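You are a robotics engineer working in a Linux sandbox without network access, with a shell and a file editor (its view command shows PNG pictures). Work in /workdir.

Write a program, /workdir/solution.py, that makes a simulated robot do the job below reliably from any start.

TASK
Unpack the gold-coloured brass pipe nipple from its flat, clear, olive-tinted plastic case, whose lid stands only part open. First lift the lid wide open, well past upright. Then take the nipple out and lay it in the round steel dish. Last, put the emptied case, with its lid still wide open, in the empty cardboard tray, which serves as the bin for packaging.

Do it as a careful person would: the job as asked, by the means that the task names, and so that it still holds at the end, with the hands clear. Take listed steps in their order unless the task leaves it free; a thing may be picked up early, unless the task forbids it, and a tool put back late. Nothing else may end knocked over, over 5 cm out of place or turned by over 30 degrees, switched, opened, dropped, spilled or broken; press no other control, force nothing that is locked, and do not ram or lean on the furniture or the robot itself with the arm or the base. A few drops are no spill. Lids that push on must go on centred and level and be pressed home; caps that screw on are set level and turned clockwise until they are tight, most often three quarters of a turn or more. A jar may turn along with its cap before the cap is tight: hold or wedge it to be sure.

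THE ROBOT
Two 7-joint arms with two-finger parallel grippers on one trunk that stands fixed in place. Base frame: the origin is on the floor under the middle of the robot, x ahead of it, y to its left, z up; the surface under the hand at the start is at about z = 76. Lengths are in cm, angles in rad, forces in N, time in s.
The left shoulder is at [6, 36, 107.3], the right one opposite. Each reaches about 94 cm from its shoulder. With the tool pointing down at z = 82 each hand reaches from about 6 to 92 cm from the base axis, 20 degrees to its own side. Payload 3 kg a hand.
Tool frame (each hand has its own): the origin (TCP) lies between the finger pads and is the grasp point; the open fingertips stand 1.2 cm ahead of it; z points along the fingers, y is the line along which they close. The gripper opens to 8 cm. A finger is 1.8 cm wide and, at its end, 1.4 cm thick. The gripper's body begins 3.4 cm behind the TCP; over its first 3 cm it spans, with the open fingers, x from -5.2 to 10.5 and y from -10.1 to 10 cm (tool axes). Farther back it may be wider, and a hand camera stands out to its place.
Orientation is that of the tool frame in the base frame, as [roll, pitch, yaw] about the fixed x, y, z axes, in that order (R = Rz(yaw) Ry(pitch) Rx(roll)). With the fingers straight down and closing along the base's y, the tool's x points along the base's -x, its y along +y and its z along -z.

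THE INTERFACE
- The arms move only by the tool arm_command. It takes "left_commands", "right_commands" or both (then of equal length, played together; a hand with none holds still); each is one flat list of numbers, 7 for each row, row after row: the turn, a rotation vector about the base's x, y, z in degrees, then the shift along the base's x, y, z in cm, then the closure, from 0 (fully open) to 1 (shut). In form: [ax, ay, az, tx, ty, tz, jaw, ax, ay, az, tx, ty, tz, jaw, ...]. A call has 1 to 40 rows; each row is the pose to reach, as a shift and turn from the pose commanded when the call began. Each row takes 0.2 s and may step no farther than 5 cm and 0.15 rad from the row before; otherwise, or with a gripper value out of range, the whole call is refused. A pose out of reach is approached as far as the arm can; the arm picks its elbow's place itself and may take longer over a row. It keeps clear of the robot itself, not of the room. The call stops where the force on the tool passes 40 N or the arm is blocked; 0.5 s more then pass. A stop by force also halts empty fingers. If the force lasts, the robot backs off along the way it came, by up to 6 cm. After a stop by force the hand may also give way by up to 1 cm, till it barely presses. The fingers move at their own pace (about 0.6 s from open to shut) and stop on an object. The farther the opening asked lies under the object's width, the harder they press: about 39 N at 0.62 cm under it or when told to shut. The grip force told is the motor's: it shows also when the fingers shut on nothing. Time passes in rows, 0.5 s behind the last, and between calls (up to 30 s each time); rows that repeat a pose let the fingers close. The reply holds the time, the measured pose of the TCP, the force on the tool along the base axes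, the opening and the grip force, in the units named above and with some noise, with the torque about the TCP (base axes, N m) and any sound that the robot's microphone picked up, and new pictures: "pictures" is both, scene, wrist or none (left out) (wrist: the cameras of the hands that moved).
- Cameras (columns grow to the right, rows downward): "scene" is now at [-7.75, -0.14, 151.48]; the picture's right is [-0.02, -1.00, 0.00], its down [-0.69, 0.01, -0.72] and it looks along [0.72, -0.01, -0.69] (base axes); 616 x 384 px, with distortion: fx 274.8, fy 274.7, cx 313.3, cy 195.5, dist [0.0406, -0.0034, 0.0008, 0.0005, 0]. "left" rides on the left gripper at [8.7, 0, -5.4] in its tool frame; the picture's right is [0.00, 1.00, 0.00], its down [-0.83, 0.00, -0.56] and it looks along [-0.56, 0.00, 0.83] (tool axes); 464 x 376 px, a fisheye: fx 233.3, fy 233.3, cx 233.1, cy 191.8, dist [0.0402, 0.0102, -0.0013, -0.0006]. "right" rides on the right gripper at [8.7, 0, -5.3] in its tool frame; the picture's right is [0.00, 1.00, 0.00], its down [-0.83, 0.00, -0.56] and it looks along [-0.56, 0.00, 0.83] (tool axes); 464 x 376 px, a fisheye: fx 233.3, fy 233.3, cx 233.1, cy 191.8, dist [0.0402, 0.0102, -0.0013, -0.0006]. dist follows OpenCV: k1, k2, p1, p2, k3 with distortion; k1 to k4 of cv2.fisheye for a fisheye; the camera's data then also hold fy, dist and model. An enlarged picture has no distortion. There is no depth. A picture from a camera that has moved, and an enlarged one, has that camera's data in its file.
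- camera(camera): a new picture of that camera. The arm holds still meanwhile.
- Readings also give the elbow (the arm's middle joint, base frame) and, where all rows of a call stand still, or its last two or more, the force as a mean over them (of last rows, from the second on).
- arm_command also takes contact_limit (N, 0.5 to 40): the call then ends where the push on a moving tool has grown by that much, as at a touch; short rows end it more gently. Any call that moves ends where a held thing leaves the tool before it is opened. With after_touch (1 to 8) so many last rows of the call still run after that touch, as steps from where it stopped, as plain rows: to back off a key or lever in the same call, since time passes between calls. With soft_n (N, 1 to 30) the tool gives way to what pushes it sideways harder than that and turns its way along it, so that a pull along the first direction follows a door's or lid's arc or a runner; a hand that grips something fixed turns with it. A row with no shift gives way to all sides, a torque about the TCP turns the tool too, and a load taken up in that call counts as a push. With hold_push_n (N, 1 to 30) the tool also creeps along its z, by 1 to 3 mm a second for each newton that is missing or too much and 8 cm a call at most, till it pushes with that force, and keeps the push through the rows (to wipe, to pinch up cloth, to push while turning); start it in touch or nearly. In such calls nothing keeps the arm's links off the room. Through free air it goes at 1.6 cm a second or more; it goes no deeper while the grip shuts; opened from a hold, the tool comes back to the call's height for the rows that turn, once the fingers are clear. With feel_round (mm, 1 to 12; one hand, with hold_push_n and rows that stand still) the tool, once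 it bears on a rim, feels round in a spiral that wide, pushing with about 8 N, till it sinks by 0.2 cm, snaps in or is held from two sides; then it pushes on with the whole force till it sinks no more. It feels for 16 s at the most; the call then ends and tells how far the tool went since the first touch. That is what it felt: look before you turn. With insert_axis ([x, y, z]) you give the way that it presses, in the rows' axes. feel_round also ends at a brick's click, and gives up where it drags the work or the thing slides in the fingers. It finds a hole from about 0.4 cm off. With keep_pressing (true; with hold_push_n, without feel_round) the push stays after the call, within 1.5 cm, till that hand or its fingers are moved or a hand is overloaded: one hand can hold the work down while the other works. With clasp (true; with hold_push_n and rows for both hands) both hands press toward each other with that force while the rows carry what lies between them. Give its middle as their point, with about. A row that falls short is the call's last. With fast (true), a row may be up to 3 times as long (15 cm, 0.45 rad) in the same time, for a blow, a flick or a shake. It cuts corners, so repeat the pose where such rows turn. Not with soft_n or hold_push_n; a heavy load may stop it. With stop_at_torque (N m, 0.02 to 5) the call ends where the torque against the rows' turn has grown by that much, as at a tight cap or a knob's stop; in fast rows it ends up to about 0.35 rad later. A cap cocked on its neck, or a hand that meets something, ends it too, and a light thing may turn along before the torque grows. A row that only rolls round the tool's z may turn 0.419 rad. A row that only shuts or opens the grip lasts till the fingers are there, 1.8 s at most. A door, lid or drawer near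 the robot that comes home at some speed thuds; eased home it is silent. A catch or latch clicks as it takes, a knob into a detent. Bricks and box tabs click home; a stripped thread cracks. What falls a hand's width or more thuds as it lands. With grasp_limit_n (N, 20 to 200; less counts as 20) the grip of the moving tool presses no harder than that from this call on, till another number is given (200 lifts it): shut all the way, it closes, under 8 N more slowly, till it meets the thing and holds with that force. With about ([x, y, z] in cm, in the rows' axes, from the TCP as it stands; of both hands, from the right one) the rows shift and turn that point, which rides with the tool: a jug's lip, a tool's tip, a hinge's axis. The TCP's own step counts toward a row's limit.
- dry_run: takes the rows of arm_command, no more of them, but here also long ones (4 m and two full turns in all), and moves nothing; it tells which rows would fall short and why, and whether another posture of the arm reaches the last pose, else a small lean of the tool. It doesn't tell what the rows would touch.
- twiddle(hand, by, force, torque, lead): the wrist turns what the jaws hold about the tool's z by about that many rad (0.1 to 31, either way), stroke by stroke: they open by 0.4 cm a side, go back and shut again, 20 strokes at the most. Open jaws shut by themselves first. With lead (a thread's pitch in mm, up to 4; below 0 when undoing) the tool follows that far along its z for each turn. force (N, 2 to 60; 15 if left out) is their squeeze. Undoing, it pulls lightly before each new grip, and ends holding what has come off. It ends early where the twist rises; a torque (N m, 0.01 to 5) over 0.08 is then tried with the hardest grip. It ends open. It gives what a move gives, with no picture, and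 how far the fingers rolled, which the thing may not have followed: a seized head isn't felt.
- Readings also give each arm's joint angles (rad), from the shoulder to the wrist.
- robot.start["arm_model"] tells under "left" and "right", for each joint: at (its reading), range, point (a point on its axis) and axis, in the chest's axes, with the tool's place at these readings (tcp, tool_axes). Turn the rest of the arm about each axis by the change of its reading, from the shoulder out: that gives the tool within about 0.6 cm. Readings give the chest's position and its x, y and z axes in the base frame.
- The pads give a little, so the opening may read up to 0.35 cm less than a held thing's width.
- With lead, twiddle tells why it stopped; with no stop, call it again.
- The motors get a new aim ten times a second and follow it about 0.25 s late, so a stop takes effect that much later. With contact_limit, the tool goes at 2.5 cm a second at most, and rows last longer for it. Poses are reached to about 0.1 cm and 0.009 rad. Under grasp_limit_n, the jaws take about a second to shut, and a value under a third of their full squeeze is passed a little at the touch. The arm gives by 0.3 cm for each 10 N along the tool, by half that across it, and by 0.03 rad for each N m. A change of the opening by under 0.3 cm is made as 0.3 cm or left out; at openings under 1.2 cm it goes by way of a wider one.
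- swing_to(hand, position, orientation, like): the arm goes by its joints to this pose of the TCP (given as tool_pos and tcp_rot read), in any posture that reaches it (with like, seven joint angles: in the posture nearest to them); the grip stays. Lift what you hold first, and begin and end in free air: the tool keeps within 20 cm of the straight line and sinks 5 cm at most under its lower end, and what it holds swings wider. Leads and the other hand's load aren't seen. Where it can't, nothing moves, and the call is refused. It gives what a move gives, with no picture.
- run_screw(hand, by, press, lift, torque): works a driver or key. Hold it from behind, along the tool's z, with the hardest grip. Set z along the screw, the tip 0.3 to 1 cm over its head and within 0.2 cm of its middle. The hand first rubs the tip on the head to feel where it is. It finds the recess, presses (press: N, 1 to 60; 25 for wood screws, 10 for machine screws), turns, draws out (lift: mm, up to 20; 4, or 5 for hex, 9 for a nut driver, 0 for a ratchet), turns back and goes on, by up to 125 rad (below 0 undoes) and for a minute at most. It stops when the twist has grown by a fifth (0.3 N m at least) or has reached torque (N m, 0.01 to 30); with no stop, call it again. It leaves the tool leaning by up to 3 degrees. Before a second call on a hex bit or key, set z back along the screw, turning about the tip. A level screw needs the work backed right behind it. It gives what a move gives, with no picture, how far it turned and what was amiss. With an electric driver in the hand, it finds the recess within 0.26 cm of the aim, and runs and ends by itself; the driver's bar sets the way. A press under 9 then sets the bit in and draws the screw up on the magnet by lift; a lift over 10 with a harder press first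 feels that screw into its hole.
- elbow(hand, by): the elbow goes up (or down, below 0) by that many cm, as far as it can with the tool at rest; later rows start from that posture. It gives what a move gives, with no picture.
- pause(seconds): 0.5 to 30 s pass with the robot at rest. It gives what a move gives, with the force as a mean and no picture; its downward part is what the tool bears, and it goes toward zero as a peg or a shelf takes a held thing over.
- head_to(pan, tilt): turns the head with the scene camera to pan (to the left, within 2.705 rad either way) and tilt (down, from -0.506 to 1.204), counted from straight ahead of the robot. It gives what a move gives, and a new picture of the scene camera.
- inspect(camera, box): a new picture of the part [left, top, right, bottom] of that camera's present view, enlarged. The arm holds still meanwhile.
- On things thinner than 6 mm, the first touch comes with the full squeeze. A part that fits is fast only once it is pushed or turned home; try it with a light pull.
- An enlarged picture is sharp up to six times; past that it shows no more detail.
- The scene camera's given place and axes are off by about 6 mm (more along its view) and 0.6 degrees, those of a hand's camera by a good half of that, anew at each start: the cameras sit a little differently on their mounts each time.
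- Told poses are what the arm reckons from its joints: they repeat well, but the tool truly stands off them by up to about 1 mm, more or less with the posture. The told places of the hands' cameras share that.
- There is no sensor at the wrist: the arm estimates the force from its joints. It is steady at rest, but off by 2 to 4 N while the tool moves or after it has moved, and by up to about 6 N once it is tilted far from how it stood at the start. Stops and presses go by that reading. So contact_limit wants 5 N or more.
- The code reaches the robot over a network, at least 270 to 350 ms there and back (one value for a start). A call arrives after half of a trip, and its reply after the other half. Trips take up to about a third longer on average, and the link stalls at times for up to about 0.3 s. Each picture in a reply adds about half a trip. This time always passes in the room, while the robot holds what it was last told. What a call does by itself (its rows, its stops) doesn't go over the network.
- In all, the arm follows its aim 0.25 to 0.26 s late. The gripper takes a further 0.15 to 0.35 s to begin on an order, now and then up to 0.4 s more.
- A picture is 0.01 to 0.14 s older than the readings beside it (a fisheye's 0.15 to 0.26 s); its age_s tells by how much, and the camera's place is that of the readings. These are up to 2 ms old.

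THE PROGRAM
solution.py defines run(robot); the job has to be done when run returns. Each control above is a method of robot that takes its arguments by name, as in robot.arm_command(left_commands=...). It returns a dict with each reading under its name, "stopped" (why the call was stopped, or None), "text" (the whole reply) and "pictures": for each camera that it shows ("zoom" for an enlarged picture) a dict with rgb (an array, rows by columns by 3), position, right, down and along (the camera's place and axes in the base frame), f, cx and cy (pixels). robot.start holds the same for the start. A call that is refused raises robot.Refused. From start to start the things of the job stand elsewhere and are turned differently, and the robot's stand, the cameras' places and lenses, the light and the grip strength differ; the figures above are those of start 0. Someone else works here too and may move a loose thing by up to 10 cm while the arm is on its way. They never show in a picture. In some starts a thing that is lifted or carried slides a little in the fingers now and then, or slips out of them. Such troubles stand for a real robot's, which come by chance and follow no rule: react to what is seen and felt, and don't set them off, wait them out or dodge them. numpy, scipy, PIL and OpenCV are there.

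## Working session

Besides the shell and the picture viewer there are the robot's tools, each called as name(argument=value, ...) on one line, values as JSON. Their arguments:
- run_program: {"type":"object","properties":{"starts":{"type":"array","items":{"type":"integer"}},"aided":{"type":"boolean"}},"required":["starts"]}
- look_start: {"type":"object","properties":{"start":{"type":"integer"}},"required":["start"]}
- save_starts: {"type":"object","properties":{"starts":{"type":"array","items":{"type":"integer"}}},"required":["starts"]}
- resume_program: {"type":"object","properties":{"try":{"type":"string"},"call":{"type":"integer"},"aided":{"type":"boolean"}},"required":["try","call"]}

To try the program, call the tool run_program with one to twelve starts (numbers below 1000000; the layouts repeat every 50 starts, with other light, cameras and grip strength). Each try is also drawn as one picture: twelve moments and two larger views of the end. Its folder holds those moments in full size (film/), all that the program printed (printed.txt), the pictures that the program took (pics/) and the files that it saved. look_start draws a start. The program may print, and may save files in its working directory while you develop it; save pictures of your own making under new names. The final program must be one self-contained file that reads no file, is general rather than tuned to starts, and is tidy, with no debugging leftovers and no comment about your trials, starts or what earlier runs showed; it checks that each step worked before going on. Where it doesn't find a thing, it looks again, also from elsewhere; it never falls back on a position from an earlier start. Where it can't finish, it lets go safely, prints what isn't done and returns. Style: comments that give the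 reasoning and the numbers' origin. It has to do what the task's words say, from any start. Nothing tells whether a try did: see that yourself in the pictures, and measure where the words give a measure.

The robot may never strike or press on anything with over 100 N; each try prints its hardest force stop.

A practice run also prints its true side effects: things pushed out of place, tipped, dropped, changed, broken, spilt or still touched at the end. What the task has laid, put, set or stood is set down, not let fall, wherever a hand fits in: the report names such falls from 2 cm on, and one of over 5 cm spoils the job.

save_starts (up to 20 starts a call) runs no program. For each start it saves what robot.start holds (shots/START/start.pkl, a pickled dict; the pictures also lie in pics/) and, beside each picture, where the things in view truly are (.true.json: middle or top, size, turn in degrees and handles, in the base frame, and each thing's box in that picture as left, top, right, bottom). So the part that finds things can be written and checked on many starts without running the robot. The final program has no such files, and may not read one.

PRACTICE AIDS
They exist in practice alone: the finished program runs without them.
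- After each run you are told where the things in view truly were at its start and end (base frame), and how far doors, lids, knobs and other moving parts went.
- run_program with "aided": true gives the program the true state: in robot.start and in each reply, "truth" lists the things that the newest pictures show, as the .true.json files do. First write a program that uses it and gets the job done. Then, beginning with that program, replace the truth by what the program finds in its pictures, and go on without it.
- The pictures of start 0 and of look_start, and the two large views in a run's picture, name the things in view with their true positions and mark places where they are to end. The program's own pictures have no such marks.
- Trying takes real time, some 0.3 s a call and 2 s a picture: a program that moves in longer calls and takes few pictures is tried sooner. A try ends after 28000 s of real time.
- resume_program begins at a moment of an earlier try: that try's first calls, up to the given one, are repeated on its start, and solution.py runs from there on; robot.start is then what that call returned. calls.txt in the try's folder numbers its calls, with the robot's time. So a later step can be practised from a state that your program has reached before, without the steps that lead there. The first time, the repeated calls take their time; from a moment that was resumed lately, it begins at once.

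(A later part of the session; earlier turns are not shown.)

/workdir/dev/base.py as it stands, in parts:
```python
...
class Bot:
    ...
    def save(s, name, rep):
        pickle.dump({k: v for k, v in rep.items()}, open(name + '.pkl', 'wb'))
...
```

run_program(starts=[0], aided=true)

```text
start 0: the program ran to its end; ended at 42 s after 22 calls; force stops 0; side effects: none; picture: runs/005_start0/film.png
truly, at the start (base frame, cm): clear pliers case lid middle [53.3, 0.0, 81.6], turned to 71.0 degrees (shut 0.0, open 170.0); pipe nipple middle [51.7, -0.1, 77.4], turned -90.0 degrees; dish top [48.9, 29.4, 77.4], turned 139.0 degrees; clear pliers case middle [49.8, -0.4, 76.7], turned -180.0 degrees; sold tray top [50.0, -33.0, 76.5], turned 0.0 degrees; steel parts dish middle [48.9, 29.4, 78.1], turned 139.0 degrees; steel bench block middle [67.0, 30.0, 77.1], turned -90.0 degrees; wire brush middle [75.0, 17.0, 78.0], turned 0.0 degrees; sold tray middle [50.0, -33.0, 78.9], turned 0.0 degrees; loose impact socket middle [66.0, 44.0, 78.8], turned -90.0 degrees; machinist riser block middle [78.0, 30.0, 77.1], turned -90.0 degrees; coin middle [63.0, -19.0, 76.1], turned -90.0 degrees; lot ticket middle [68.0, -28.0, 76.0], turned -90.0 degrees; chrome socket middle [75.0, 44.0, 78.0], turned -90.0 degrees; microfibre cloth middle [76.2, -3.2, 76.3], its own corners [[64.8, 8.6, 76.3], [64.3, -13.8, 76.3], [86.9, -14.5, 76.3], [87.4, 7.9, 76.4]], 100% lying open; rubber stamp middle [86.0, -23.0, 79.9], turned -90.0 degrees
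truly, at the end (base frame, cm): clear pliers case lid middle [58.1, 0.0, 77.5], turned to 168.6 degrees (shut 0.0, open 170.0); pipe nipple middle [51.7, -0.1, 77.4], turned -90.0 degrees; dish top [48.9, 29.4, 77.4], turned 139.0 degrees; clear pliers case middle [49.8, -0.4, 76.7], turned -180.0 degrees; sold tray top [50.0, -33.0, 76.5], turned 0.0 degrees; microfibre cloth middle [76.2, -3.2, 76.3], its own corners [[64.8, 8.6, 76.3], [64.3, -13.8, 76.3], [86.9, -14.5, 76.3], [87.4, 7.9, 76.4]], 100% lying open; steel parts dish middle [48.9, 29.4, 78.1], turned 139.0 degrees; wire brush middle [75.0, 17.0, 78.0], turned 0.0 degrees; sold tray middle [50.0, -33.0, 78.9], turned 0.0 degrees; lot ticket middle [68.0, -28.0, 76.0], turned -90.0 degrees; steel bench block middle [67.0, 30.0, 77.1], turned -90.0 degrees; steel flat bar middle [45.0, -57.0, 76.4], turned -90.0 degrees; machinist riser block middle [78.0, 30.0, 77.1], turned -90.0 degrees; rubber stamp middle [86.0, -23.0, 79.9], turned -90.0 degrees; oily rag middle [67.0, -53.3, 76.1], its own corners [[55.1, -41.3, 76.1], [55.0, -65.1, 76.1], [78.4, -65.6, 76.1], [79.0, -41.6, 76.1]], 100% lying open; pliers handle middle [92.9, 10.1, 76.4], turned to 1.2 degrees (shut 0.0, open 32.0)
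truly, parts that move: clear pliers case lid turns from 0 (shut) to 170 (open) degrees: 71 at the start, 71 to 168.6 on the way, 168.6 at the end; pliers handle turns from 0 (shut) to 32 (open) degrees: 0.8 at the start, 0.8 to 1.2 on the way, 1.2 at the end
141] F [-2.9, -0.7, -2.2] open 7.99 0.1 stop None
t=26.3 left [47.99, -0.15, 84.58] [3.136, 0.002, -3.14] F [-0.2, 0.1, -0.9] open 0.0 30.1 stop None
t=28.3 left [51.07, 0.19, 84.41] [-3.14, 0.002, -3.14] F [-0.9, 0.4, -1.0] open 0.0 30.0 stop None
     clear pliers case [49.8, -0.4, 76.7] -180.0 0 None None
     clear pliers case lid [53.7, 0.0, 81.6] None None 76.2 [53.9, 0.0, 77.4]
     pipe nipple [51.7, -0.1, 77.4] -90.0 60 None None
t=30.2 left [52.99, -0.04, 84.52] [-3.14, 0.002, 3.142] F [-0.2, -0.5, -0.1] open 0.0 30.6 stop None
     clear pliers case [49.8, -0.4, 76.7] -180.0 0 None None
     clear pliers case lid [54.7, 0.0, 81.6] None None 89.9 [53.9, 0.0, 77.4]
     pipe nipple [51.7, -0.1, 77.4] -90.0 60 None None
t=32.0 left [54.99, 0.05, 84.3] [-3.14, 0.0, -3.14] F [-0.9, -1.5, 1.3] open 0.0 30.1 stop None
     clear pliers case [49.8, -0.4, 76.7] -180.0 0 None None
     clear pliers case lid [55.7, 0.0, 81.2] None None 104.3 [53.9, 0.0, 77.4]
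     pipe nipple [51.7, -0.1, 77.4] -90.0 60 None None
t=33.8 left [56.97, 0.0, 83.3] [-3.14, 0.0, -3.14] F [-0.2, 0.0, -1.2] open 0.0 30.5 stop None
     clear pliers case [49.8, -0.4, 76.7] -180.0 0 None None
     clear pliers case lid [56.8, 0.0, 80.5] None None 123.3 [53.9, 0.0, 77.4]
     pipe nipple [51.7, -0.1, 77.4] -90.0 60 None None
t=35.6 left [58.52, -0.08, 81.82] [3.136, -0.005, 3.137] F [0.4, -0.2, -0.9] open 0.0 30.0 stop None
     clear pliers case [49.8, -0.4, 76.7] -180.0 0 None None
     clear pliers case lid [57.7, 0.0, 79.3] None None 143.2 [53.9, 0.0, 77.4]
     pipe nipple [51.7, -0.1, 77.4] -90.0 60 None None
t=37.3 left [59.28, 0.04, 80.3] [-3.138, 0.002, 3.136] F [-0.1, -1.3, 0.1] open 0.0 30.2 stop None
     clear pliers case [49.8, -0.4, 76.7] -180.0 0 None None
     clear pliers case lid [58.0, 0.0, 78.2] None None 158.8 [53.9, 0.0, 77.4]
     pipe nipple [51.7, -0.1, 77.4] -90.0 60 None None
t=38.8 left [59.5, 0.02, 79.21] [3.136, 0.002, -3.138] F [-0.1, 0.1, -1.2] open 0.0 29.9 stop None
     clear pliers case [49.8, -0.4, 76.7] -180.0 0 None None
     clear pliers case lid [58.1, 0.0, 77.5] None None 168.6 [53.9, 0.0, 77.4]
     pipe nipple [51.7, -0.1, 77.4] -90.0 60 None None
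t=40.8 left [53.05, -0.01, 94.03] [-3.138, -0.002, -3.138] F [0.4, 0.4, -1.6] open 7.96 0.0 stop None
     clear pliers case [49.8, -0.4, 76.7] -180.0 0 None None
     clear pliers case lid [58.1, 0.0, 77.5] None None 168.6 [53.9, 0.0, 77.4]
     pipe nipple [51.7, -0.1, 77.4] -90.0 60 None None
```

```bash
cd /workdir; cat > dev/mont.py <<'E'
import sys, pickle
from PIL import Image
# usage: mont.py out cols size file[:cam] ...
out, cols, sz = sys.argv[1], int(sys.argv[2]), int(sys.argv[3])
ims=[]
for a in sys.argv[4:]:
    if '.pkl' in a:
        f,c=a.split(':'); im=Image.fromarray(pickle.load(open(f,'rb'))['pictures'][c]['rgb'])
    else: im=Image.open(a).convert('RGB')
    ims.append(im.resize((sz,int(im.height*sz/im.width)),Image.LANCZOS))
rows=[ims[i:i+cols] for i in range(0,len(ims),cols)]
W=Image.new('RGB',(sz*cols,sum(max(i.height for i in r) for r in rows)))
y=0
for r in rows:
    for k,i in enumerate(r): W.paste(i,(k*sz,y))
    y+=max(i.height for i in r)
W.save(out)
E
R=runs/005_start0; python dev/mont.py /tmp/m.png 3 500 $R/h0.pkl:zoom $R/h1.pkl:zoom $R/h2.pkl:zoom $R/g1.pkl:right $R/a.pkl:left $R/z1.pkl:zoom
```

```text
(no output)
```

View /tmp/m.png

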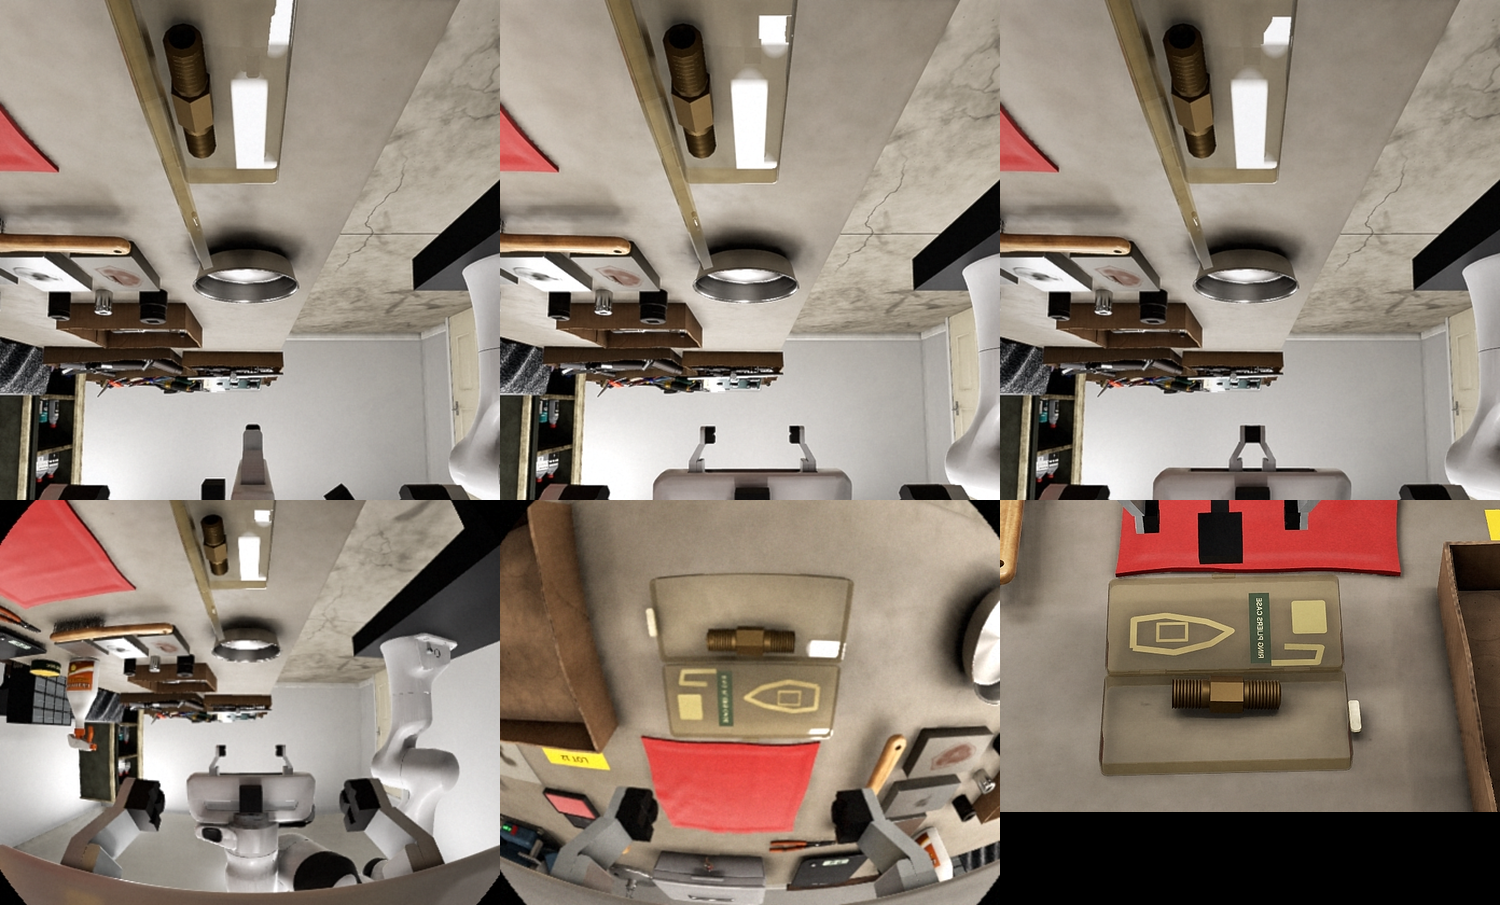

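```bash
cd /workdir; cat > dev/cam.py <<'E'
import numpy as np, cv2, pickle, json
def project(pic, P):
    d = np.asarray(P, float) - pic['position']
    x, y, z = d @ pic['right'], d @ pic['down'], d @ pic['along']
    model = pic.get('model')
    if model == 'fisheye':
        r = np.hypot(x, y) + 1e-9; t = np.arctan2(r, z); k = pic['dist']
        s = t * (1 + k[0]*t**2 + k[1]*t**4 + k[2]*t**6 + k[3]*t**8) / r
        a, b = x*s, y*s
    else:
        z = np.maximum(z, 1e-3); a, b = x/z, y/z
        if model:
            k1,k2,p1,p2,k3 = pic['dist']; q = np.minimum(a*a+b*b, 4); g = 1+k1*q+k2*q*q+k3*q**3
            a, b = a*g+2*p1*a*b+p2*(q+2*a*a), b*g+p1*(q+2*b*b)+2*p2*a*b
    return np.stack([pic['cx']+pic['f']*a, pic['cy']+pic.get('fy', pic['f'])*b], -1)
def load(f, c): return pickle.load(open(f,'rb'))['pictures'][c]
def ray(pic, uv):
    uv=np.asarray(uv,float).reshape(-1,1,2); K=np.array([[pic['f'],0,pic['cx']],[0,pic.get('fy',pic['f']),pic['cy']],[0,0,1]])
    m=pic.get('model')
    n=(cv2.fisheye.undistortPoints(uv,K,np.array(pic['dist'])) if m=='fisheye' else cv2.undistortPoints(uv,K,np.array(pic['dist']) if m else None))[:,0]
    return n[:,:1]*pic['right']+n[:,1:]*pic['down']+pic['along']
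def onplane(pic,uv,z):
    d=ray(pic,uv); return pic['position']+d*((z-pic['position'][2])/d[:,2])[:,None]
E
cat > /tmp/t.py <<'E'
import sys; sys.path.insert(0,'dev')
from cam import *
from PIL import Image
def edges(th,D=0.85):
    E=[]
    def box(f,a,b,c):
        for i in range(2):
            for j in range(2):
                E.append((f(a[0],b[i],c[j]),f(a[1],b[i],c[j]))); E.append((f(a[i],b[0],c[j]),f(a[i],b[1],c[j]))); E.append((f(a[i],b[j],c[0]),f(a[i],b[j],c[1])))
    box(lambda x,y,z:np.array([x,y,z]),(45.8,53.8),(-8.7,8.7),(76,77.4))
    t=np.radians(th); u=np.array([-np.cos(t),0,np.sin(t)]); n=np.array([np.sin(t),0,np.cos(t)])
    box(lambda a,y,c:np.array([53.9,y,77.4])+a*u+c*n,(0.1,8.1),(-8.7,8.7),(0,D))
    return E
out=[]
for f,c,th in [('003_start0/z1','zoom',71),('003_start0/z0','zoom',71),('005_start0/z1','zoom',168.6),('005_start0/h0','zoom',71)]:
    p=load(f'runs/{f}.pkl',c); S=2.5
    im=cv2.resize(p['rgb'],None,fx=S,fy=S,interpolation=cv2.INTER_CUBIC)
    allp=[]
    for a,b in edges(th):
        q=(project(p,np.linspace(a,b,10))+0.5)*S-0.5; allp.append(q)
        cv2.polylines(im,[np.round(q*8).astype(np.int32)],False,(0,0,255),1,cv2.LINE_AA,3)
    q=np.concatenate(allp); lo=np.maximum(q.min(0)-60,0).astype(int); hi=(q.max(0)+60).astype(int)
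    Image.fromarray(im[lo[1]:hi[1],lo[0]:hi[0]]).save(f'/tmp/o{len(out)}.png'); out.append(1)
E
python /tmp/t.py; python dev/mont.py /tmp/m.png 2 800 /tmp/o0.png /tmp/o1.png /tmp/o2.png /tmp/o3.png
```

```text
(no output)
```

View /tmp/m.png

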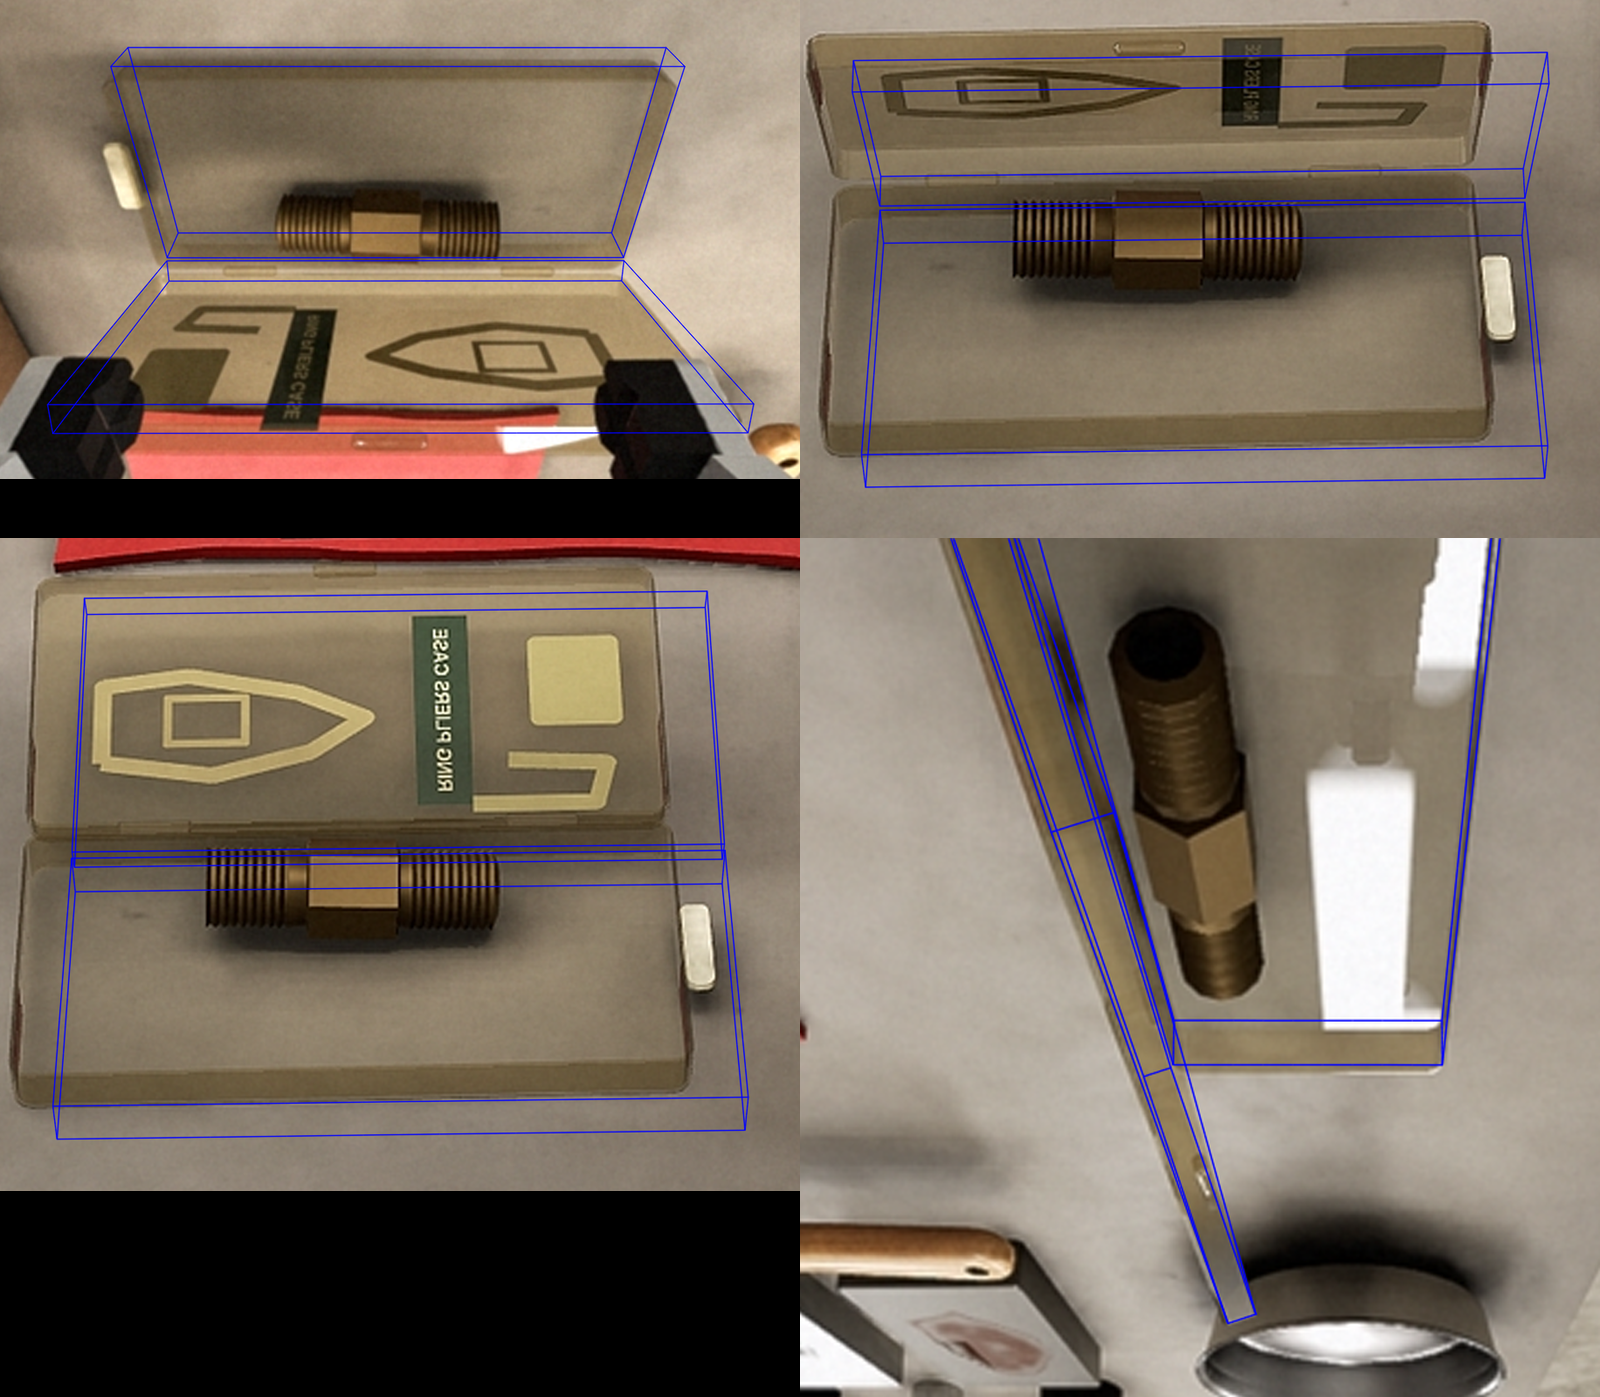

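```bash
cd /workdir; cat > dev/base.py <<'E'
import numpy as np, cv2, pickle
from scipy.spatial.transform import Rotation as Rot

DOWN = np.diag([-1.0, 1.0, -1.0])
def rz(d): return Rot.from_euler('z', d, degrees=True).as_matrix()
def ry(d): return Rot.from_euler('y', d, degrees=True).as_matrix()
def rx(d): return Rot.from_euler('x', d, degrees=True).as_matrix()
def J(w): return float(np.clip(1 - w / 8, 0, 1))

class Bot:
    def __init__(s, robot):
        s.r = robot; s.last = robot.start
        s.jaw = {h: 1.0 if robot.start[h + '_finger_force'] > 5 else J(robot.start[h + '_opening']) for h in ('left', 'right')}
        s.cmd = {h: s.meas(h) for h in ('left', 'right')}
    def meas(s, h):
        return np.array(s.last[h + '_tool_pos'], float), Rot.from_euler('xyz', s.last[h + '_tcp_rot']).as_matrix()
    def rows(s, h, way, step=4.0, turn=0.12):
        p0, R0 = s.cmd[h]; p, R, j = p0, R0, s.jaw[h]; out = []
        for (q, Q, k) in way:
            q = p if q is None else np.array(q, float); Q = R if Q is None else Q; k = j if k is None else k
            rv = Rot.from_matrix(Q @ R.T).as_rotvec()
            n = max(1, int(np.ceil(max(np.linalg.norm(q - p) / step, np.linalg.norm(rv) / turn))))
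            for i in range(1, n + 1):
                Ri = Rot.from_rotvec(rv * i / n).as_matrix() @ R
                out.append([*Rot.from_matrix(Ri @ R0.T).as_rotvec(degrees=True), *(p + (q - p) * i / n - p0), k])
            p, R, j = q, Q, k
        s.jaw[h] = j; s.cmd[h] = (p, R)
        return out
    def go(s, h, way, step=4.0, turn=0.12, **kw):
        rows = s.rows(h, way, step, turn)
        s.last = s.r.arm_command(**{h + '_commands': [float(x) for r in rows for x in r]}, **kw)
        L = s.last
        if L['stopped'] or np.linalg.norm(s.cmd[h][0] - s.meas(h)[0]) > 0.6: s.cmd[h] = s.meas(h)
        print(f"t={L['clock']:.1f}", h, L[h + '_tool_pos'], np.round(L[h + '_tcp_rot'],2), 'F', L[h + '_wrist_force'], 'op', L[h + '_opening'], L[h + '_finger_force'], L['stopped'] or '')
        return L
    def save(s, name, rep):
        pickle.dump({k: v for k, v in rep.items()}, open(name + '.pkl', 'wb'))
def truth(rep, name, top=False):
    for t in rep.get('truth', []):
        if t['name'] == name and (('top' in t) == top): return t
def show(r):
    o = []
    for n in ('clear pliers case', 'clear pliers case lid', 'pipe nipple'):
        t = truth(r, n)
        if t: o.append(f"{n[-4:]} {t.get('centre')} " + (f"{t['now']}" if 'now' in t else f"yaw {t.get('yaw')} tilt {t.get('tilt')}"))
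    print('     ', ' | '.join(o))
E
cat dev/base.py > solution.py; cat >> solution.py <<'E'

def run(robot):
    b = Bot(robot); S = robot.start
    px, py, _ = truth(S, 'clear pliers case lid')['pivot']
    dish = np.array(truth(S, 'dish', True)['top']); tray = np.array(truth(S, 'sold tray', True)['top'])
    b.go('left', [([px - 6, py, 96], DOWN, 1), ([px - 6, py, 84.5], DOWN, 1)])
    b.go('left', [([px + x, py, z], DOWN, 1) for x, z in [(-1, 84.5), (1.1, 84.3), (3.1, 83.3), (4.6, 81.8), (5.4, 80.3), (5.6, 79.3)]], step=0.8)
    Y = rz(-90) @ DOWN
    r = b.go('left', [([px + 4, py, 84], DOWN, 1), ([px - 2, py, 90], Y, J(3.6))], pictures='wrist'); show(r)
    n = np.array(truth(r, 'pipe nipple')['centre'])
    r = b.go('left', [([n[0] + 0.4, n[1], 81], Y, None)], pictures='wrist'); show(r)
    r = b.go('left', [([n[0] + 0.4, n[1], 78.85], Y, None)], step=0.3, contact_limit=6, pictures='wrist'); show(r)
    r = b.go('left', [([px - 4.1 - 0.6, n[1], 78.85], Y, None)], step=0.4, pictures='wrist'); show(r)
    r = b.go('left', [([px - 4.1, n[1], 78.85], Y, None), ([px - 4.1, n[1], 77.65], Y, None)], step=0.3, contact_limit=6, pictures='wrist'); show(r)
    r = b.go('left', [(None, None, 1)], pictures='wrist'); show(r)
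    r = b.go('left', [([px - 4.1, n[1], 84], Y, None)], step=2, pictures='wrist'); show(r)
    r = b.go('left', [([dish[0], dish[1], 84], Y, None), ([dish[0], dish[1], 80], Y, None)], pictures='wrist'); show(r)
    r = b.go('left', [([dish[0], dish[1], 77], Y, None)], step=0.2, contact_limit=6, pictures='wrist'); show(r); print(r['text'][-300:])
    r = b.go('left', [(None, None, J(4.5))], pictures='wrist'); show(r)
    r = b.go('left', [([dish[0], dish[1], 92], Y, None), ([48, 35, 100], DOWN, 0)], pictures='both'); show(r)
    # case by its right end wall, next to the tab
    g = np.array([px - 1.6, py - 8.65])
    r = b.go('right', [([g[0], g[1], 95], DOWN, J(3)), ([g[0], g[1], 81], DOWN, None)], pictures='wrist'); show(r)
    r = b.go('right', [([g[0], g[1], 77.65], DOWN, None)], step=0.4, contact_limit=6, pictures='wrist'); show(r)
    r = b.go('right', [(None, None, 1)], pictures='wrist'); show(r)
    r = b.go('right', [([g[0], g[1], 85.5], DOWN, None)], step=2, pictures='both'); show(r)
    t = tray[:2] + [-1.6 + 0.5, -8.65 + 4]
    r = b.go('right', [([t[0], t[1], 85.5], DOWN, None), ([t[0], t[1], 80], DOWN, None)], step=3, pictures='both'); show(r)
    r = b.go('right', [([t[0], t[1], 77], DOWN, None)], step=0.2, contact_limit=6, pictures='both'); show(r)
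    r = b.go('right', [(None, None, J(2.5))], pictures='wrist'); show(r)
    r = b.go('right', [([t[0], t[1], 90], DOWN, None), ([tray[0], tray[1], 100], DOWN, 0)], pictures='both'); show(r)
E
```

```text
(no output)
```

run_program(starts=[0], aided=true)

```text
start 0: the program ran to its end; ended at 58 s after 21 calls; force stops 0; side effects: none; picture: runs/006_start0/film.png
truly, at the start (base frame, cm): clear pliers case lid middle [53.3, 0.0, 81.6], turned to 71.0 degrees (shut 0.0, open 170.0); pipe nipple middle [51.7, -0.1, 77.4], turned -90.0 degrees; dish top [48.9, 29.4, 77.4], turned 139.0 degrees; clear pliers case middle [49.8, -0.4, 76.7], turned -180.0 degrees; sold tray top [50.0, -33.0, 76.5], turned 0.0 degrees; steel parts dish middle [48.9, 29.4, 78.1], turned 139.0 degrees; steel bench block middle [67.0, 30.0, 77.1], turned -90.0 degrees; wire brush middle [75.0, 17.0, 78.0], turned 0.0 degrees; sold tray middle [50.0, -33.0, 78.9], turned 0.0 degrees; loose impact socket middle [66.0, 44.0, 78.8], turned -90.0 degrees; machinist riser block middle [78.0, 30.0, 77.1], turned -90.0 degrees; coin middle [63.0, -19.0, 76.1], turned -90.0 degrees; lot ticket middle [68.0, -28.0, 76.0], turned -90.0 degrees; chrome socket middle [75.0, 44.0, 78.0], turned -90.0 degrees; microfibre cloth middle [76.2, -3.2, 76.3], its own corners [[64.8, 8.6, 76.3], [64.3, -13.8, 76.3], [86.9, -14.5, 76.3], [87.4, 7.9, 76.4]], 100% lying open; rubber stamp middle [86.0, -23.0, 79.9], turned -90.0 degrees
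truly, at the end (base frame, cm): clear pliers case lid middle [54.6, -29.1, 77.9], turned to 170.0 degrees (shut 0.0, open 170.0); pipe nipple middle [48.9, 29.5, 78.6], turned -89.0 degrees; dish top [48.9, 29.4, 77.4], turned 140.0 degrees; clear pliers case middle [46.4, -29.5, 77.2], turned -180.0 degrees; sold tray top [50.0, -33.0, 76.5], turned 0.0 degrees; sold tray middle [50.0, -33.0, 78.8], turned 0.0 degrees; steel parts dish middle [48.9, 29.4, 78.1], turned 140.0 degrees; loose impact socket middle [66.0, 44.0, 78.8], turned -90.0 degrees; steel bench block middle [67.0, 30.0, 77.1], turned -90.0 degrees; lot ticket middle [68.0, -28.0, 76.0], turned -90.0 degrees; steel flat bar middle [45.0, -57.0, 76.4], turned -90.0 degrees; oily rag middle [67.0, -53.3, 76.1], its own corners [[55.1, -41.3, 76.1], [55.0, -65.1, 76.1], [78.4, -65.6, 76.1], [79.0, -41.6, 76.1]], 100% lying open; chrome socket middle [75.0, 44.0, 78.0], turned -90.0 degrees; machinist riser block middle [78.0, 30.0, 77.1], turned -90.0 degrees; wire brush middle [75.0, 17.0, 78.0], turned 0.0 degrees; pliers handle middle [75.6, 55.3, 77.0], turned to 0.8 degrees (shut 0.0, open 32.0)
truly, parts that move: clear pliers case lid turns from 0 (shut) to 170 (open) degrees: 71 at the start, 71 to 170 on the way, 170 at the end; pliers handle turns from 0 (shut) to 32 (open) degrees: 1.2 at the start, 0.8 to 1.2 on the way, 0.8 at the end
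se now lies on the row's line, as far along as the tool got
t=31.7 left [48.88, 29.43, 78.9] [-3.14 -0.    1.57] F [0.7, 0.9, 0.6] op 4.56 0.0 
      case [49.8, -0.4, 76.7] yaw -180.0 tilt 0 |  lid [58.1, 0.0, 77.6] 167.9 | pple [48.9, 29.5, 78.6] yaw -89.0 tilt 60
t=36.4 left [47.97, 34.98, 100.04] [-3.14  0.   -3.14] F [-0.7, -1.7, -0.3] op 7.99 0.1 
      case [49.8, -0.4, 76.7] yaw -180.0 tilt 0 |  lid [58.1, 0.0, 77.6] 167.9 | pple [48.9, 29.5, 78.6] yaw -89.0 tilt 60
t=39.9 right [52.34, -8.63, 80.97] [3.14 0.   3.14] F [1.0, -1.2, -0.5] op 2.99 0.1 
      case [49.8, -0.4, 76.7] yaw -180.0 tilt 0 |  lid [58.1, 0.0, 77.6] 167.9 | pple [48.9, 29.5, 78.6] yaw -89.0 tilt 60
t=42.8 right [52.33, -8.6, 78.23] [-3.14  0.    3.14] F [-0.2, -0.7, -1.0] op 2.99 0.1 stopped in row 9 (right hand): the force on the tool changed by as much as was asked; the commanded pose now lies on the row's line, as far along as the tool got
      case [49.8, -0.4, 76.7] yaw -180.0 tilt 0 |  lid [58.1, 0.0, 77.6] 167.9 | pple [48.9, 29.5, 78.6] yaw -89.0 tilt 60
t=44.4 right [52.33, -8.6, 78.24] [-3.14  0.    3.14] F [-0.2, -1.1, -1.1] op 0.1 38.8 
      case [49.9, -0.5, 76.7] yaw 180.0 tilt 0 |  lid [58.1, -0.1, 77.5] 168.4 | pple [48.9, 29.5, 78.6] yaw -89.0 tilt 60
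t=46.3 right [52.3, -8.68, 85.54] [-3.14  0.   -3.14] F [0.0, -1.0, -2.8] op 0.1 38.4 
      case [49.8, -0.5, 83.8] yaw -180.0 tilt 2 |  lid [58.0, -0.1, 84.5] 170.0 | pple [48.9, 29.5, 78.6] yaw -89.0 tilt 60
t=49.9 right [48.83, -37.67, 80.03] [ 3.14  0.   -3.14] F [-0.4, -0.3, -1.0] op 0.1 39.0 
      case [46.3, -29.5, 78.3] yaw -180.0 tilt 2 |  lid [54.5, -29.1, 78.9] 170.0 | pple [48.9, 29.5, 78.6] yaw -89.0 tilt 60
t=53.0 right [48.91, -37.74, 78.7] [ 3.14  0.   -3.14] F [-0.6, 0.8, 1.7] op 0.1 38.6 stopped in row 9 (right hand): the force on the tool changed by as much as was asked; the commanded pose now lies on the row's line, as far along as the tool got
      case [46.4, -29.6, 77.2] yaw -180.0 tilt 0 |  lid [54.6, -29.1, 77.9] 170.0 | pple [48.9, 29.5, 78.6] yaw -89.0 tilt 60
t=55.0 right [48.91, -37.74, 78.69] [ 3.14  0.   -3.14] F [-0.3, 1.2, 0.4] op 2.52 0.0 
      case [46.4, -29.5, 77.2] yaw -180.0 tilt 0 |  lid [54.6, -29.1, 77.9] 170.0 | pple [48.9, 29.5, 78.6] yaw -89.0 tilt 60
t=57.8 right [49.91, -32.92, 99.98] [-3.14 -0.01  3.14] F [1.1, -0.8, -1.3] op 7.99 0.1 
      case [46.4, -29.5, 77.2] yaw -180.0 tilt 0 |  lid [54.6, -29.1, 77.9] 170.0 | pple [48.9, 29.5, 78.6] yaw -89.0 tilt 60
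```

```bash
cd /workdir; head -32 runs/006_start0/printed.txt | cut -c1-260; ls runs/006_start0/pics | grep png | tr '\n' ' '; R=runs/006_start0/pics; python dev/mont.py /tmp/m.png 4 400 $R/005_left.png $R/007_left.png $R/008_left.png $R/010_left.png $R/011_left.png $R/014_right.png $R/015_right.png $R/019_right.png
```

```text
t=2.5 left [47.84, -0.09, 84.49] [-3.14 -0.   -3.14] F [0.7, -0.3, 0.9] op 0.0 26.9 
t=7.6 left [59.51, 0.02, 79.36] [-3.14 -0.   -3.14] F [-0.8, 0.5, -0.3] op 0.0 27.4 
t=11.7 left [51.92, 0.01, 90.01] [-3.14  0.    1.57] F [0.6, 0.1, -1.5] op 3.6 0.1 
      case [49.8, -0.4, 76.7] yaw -180.0 tilt 0 |  lid [58.1, 0.0, 77.6] 167.7 | pple [51.7, -0.1, 77.4] yaw -90.0 tilt 60
t=13.3 left [52.14, -0.18, 81.05] [-3.14 -0.    1.57] F [-0.2, 0.4, -1.0] op 3.6 0.0 
      case [49.8, -0.4, 76.7] yaw -180.0 tilt 0 |  lid [58.1, 0.0, 77.6] 167.7 | pple [51.7, -0.1, 77.4] yaw -90.0 tilt 60
t=15.9 left [52.1, -0.1, 78.9] [-3.14 -0.    1.57] F [0.5, -0.3, 0.2] op 3.6 0.1 
      case [49.8, -0.4, 76.7] yaw -180.0 tilt 0 |  lid [58.1, 0.0, 77.6] 167.7 | pple [51.7, -0.1, 77.4] yaw -90.0 tilt 60
t=18.6 left [49.17, -0.12, 78.81] [ 3.14 -0.    1.57] F [0.2, -0.4, 0.3] op 3.6 0.1 
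      case [49.8, -0.4, 76.7] yaw -180.0 tilt 0 |  lid [58.1, 0.0, 77.6] 167.8 | pple [49.8, 0.0, 77.4] yaw -89.0 tilt 60
t=21.0 left [49.81, -0.12, 77.7] [-3.14 -0.    1.57] F [-0.6, -0.2, -0.1] op 3.6 0.1 
      case [49.8, -0.4, 76.7] yaw -180.0 tilt 0 |  lid [58.1, 0.0, 77.6] 167.8 | pple [49.8, 0.0, 77.4] yaw -89.0 tilt 60
t=22.7 left [49.82, -0.11, 77.69] [-3.14 -0.    1.57] F [-0.4, -0.1, 0.0] op 2.55 39.7 
      case [49.8, -0.4, 76.7] yaw -180.0 tilt 0 |  lid [58.1, 0.0, 77.6] 167.9 | pple [49.8, 0.0, 77.4] yaw -89.0 tilt 60
t=24.5 left [49.73, -0.07, 83.95] [-3.14 -0.    1.57] F [0.1, -0.9, -2.2] op 2.55 39.0 
      case [49.8, -0.4, 76.7] yaw -180.0 tilt 0 |  lid [58.1, 0.0, 77.6] 167.9 | pple [49.7, 0.0, 83.6] yaw -89.0 tilt 60
t=27.5 left [48.83, 29.42, 79.98] [-3.14 -0.    1.57] F [-1.8, -0.6, -2.1] op 2.55 38.5 
      case [49.8, -0.4, 76.7] yaw -180.0 tilt 0 |  lid [58.1, 0.0, 77.6] 167.9 | pple [48.8, 29.5, 79.7] yaw -89.0 tilt 60
t=30.0 left [48.88, 29.43, 78.9] [-3.14 -0.    1.57] F [0.8, 1.0, 0.1] op 2.55 38.7 stopped in row 7 (left hand): the force on the tool changed by as much as was asked; the commanded pose now lies on the row's line, as far along as the tool got
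      case [49.8, -0.4, 76.7] yaw -180.0 tilt 0 |  lid [58.1, 0.0, 77.6] 167.9 | pple [48.9, 29.5, 78.6] yaw -89.0 tilt 60
4.363]
chest position: [-0.03, 0.01, 107.3]
chest axes: [[1.0, 0.0, 0.0], [0.0, 1.0, 0.0], [0.0, 0.0, 1.0]]
head pan, tilt: [-0.016, 0.763]
stopped in row 7 (left hand): the force on the tool changed by as much as was asked; the commanded pose now lies on the row's line, as far along as the tool got
t=31.7 left [48.88, 29.43, 78.9] [-3.14 -0.    1.57] F [0.7, 0.9, 0.6] op 4.56 0.0 
      case [49.8, -0.4, 76.7] yaw -180.0 tilt 0 |  lid [58.1, 0.0, 77.6] 167.9 | pple [48.9, 29.5, 78.6] yaw -89.0 tilt 60
t=36.4 left [47.97, 34.98, 100.04] [-3.14  0.   -3.14] F [-0.7, -1.7, -0.3] op 7.99 0.1 
      case [49.8, -0.4, 76.7] yaw -180.0 tilt 0 |  lid [58.1, 0.0, 77.6] 167.9 | pple [48.9, 29.5, 78.6] yaw -89.0 tilt 60
t=39.9 right [52.34, -8.63, 80.97] [3.14 0.   3.14] F [1.0, -1.2, -0.5] op 2.99 0.1 
      case [49.8, -0.4, 76.7] yaw -180.0 tilt 0 |  lid [58.1, 0.0, 77.6] 167.9 | pple [48.9, 29.5, 78.6] yaw -89.0 tilt 60
t=42.8 right [52.33, -8.6, 78.23] [-3.14  0.    3.14] F [-0.2, -0.7, -1.0] op 2.99 0.1 stopped in row 9 (right hand): the force on the tool changed by as much as was asked; the commanded pose now lies on the row's line, as far along as the tool got
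000_left.png 000_right.png 000_scene.png 004_left.png 005_left.png 007_left.png 008_left.png 010_left.png 011_left.png 012_left.png 014_left.png 015_left.png 017_left.png 018_left.png 018_scene.png 019_right.png 020_right.png 022_right.png 023_right.png 023_scene.png 024_right.png 024_scene.png 025_right.png 025_scene.png 026_right.png 027_right.png 027_scene.png Traceback (most recent call last):
  File "/workdir/dev/mont.py", line 9, in <module>
    else: im=Image.open(a).convert('RGB')
             ~~~~~~~~~~^^^
    fp = builtins.open(filename, "rb")
FileNotFoundError: [Errno 2] No such file or directory: 'runs/006_start0/pics/014_right.png'
```

```bash
cd /workdir; R=runs/006_start0/pics; python dev/mont.py /tmp/m.png 4 420 $R/004_left.png $R/007_left.png $R/010_left.png $R/012_left.png $R/015_left.png $R/020_right.png $R/023_right.png $R/027_right.png
```

```text
(no output)
```

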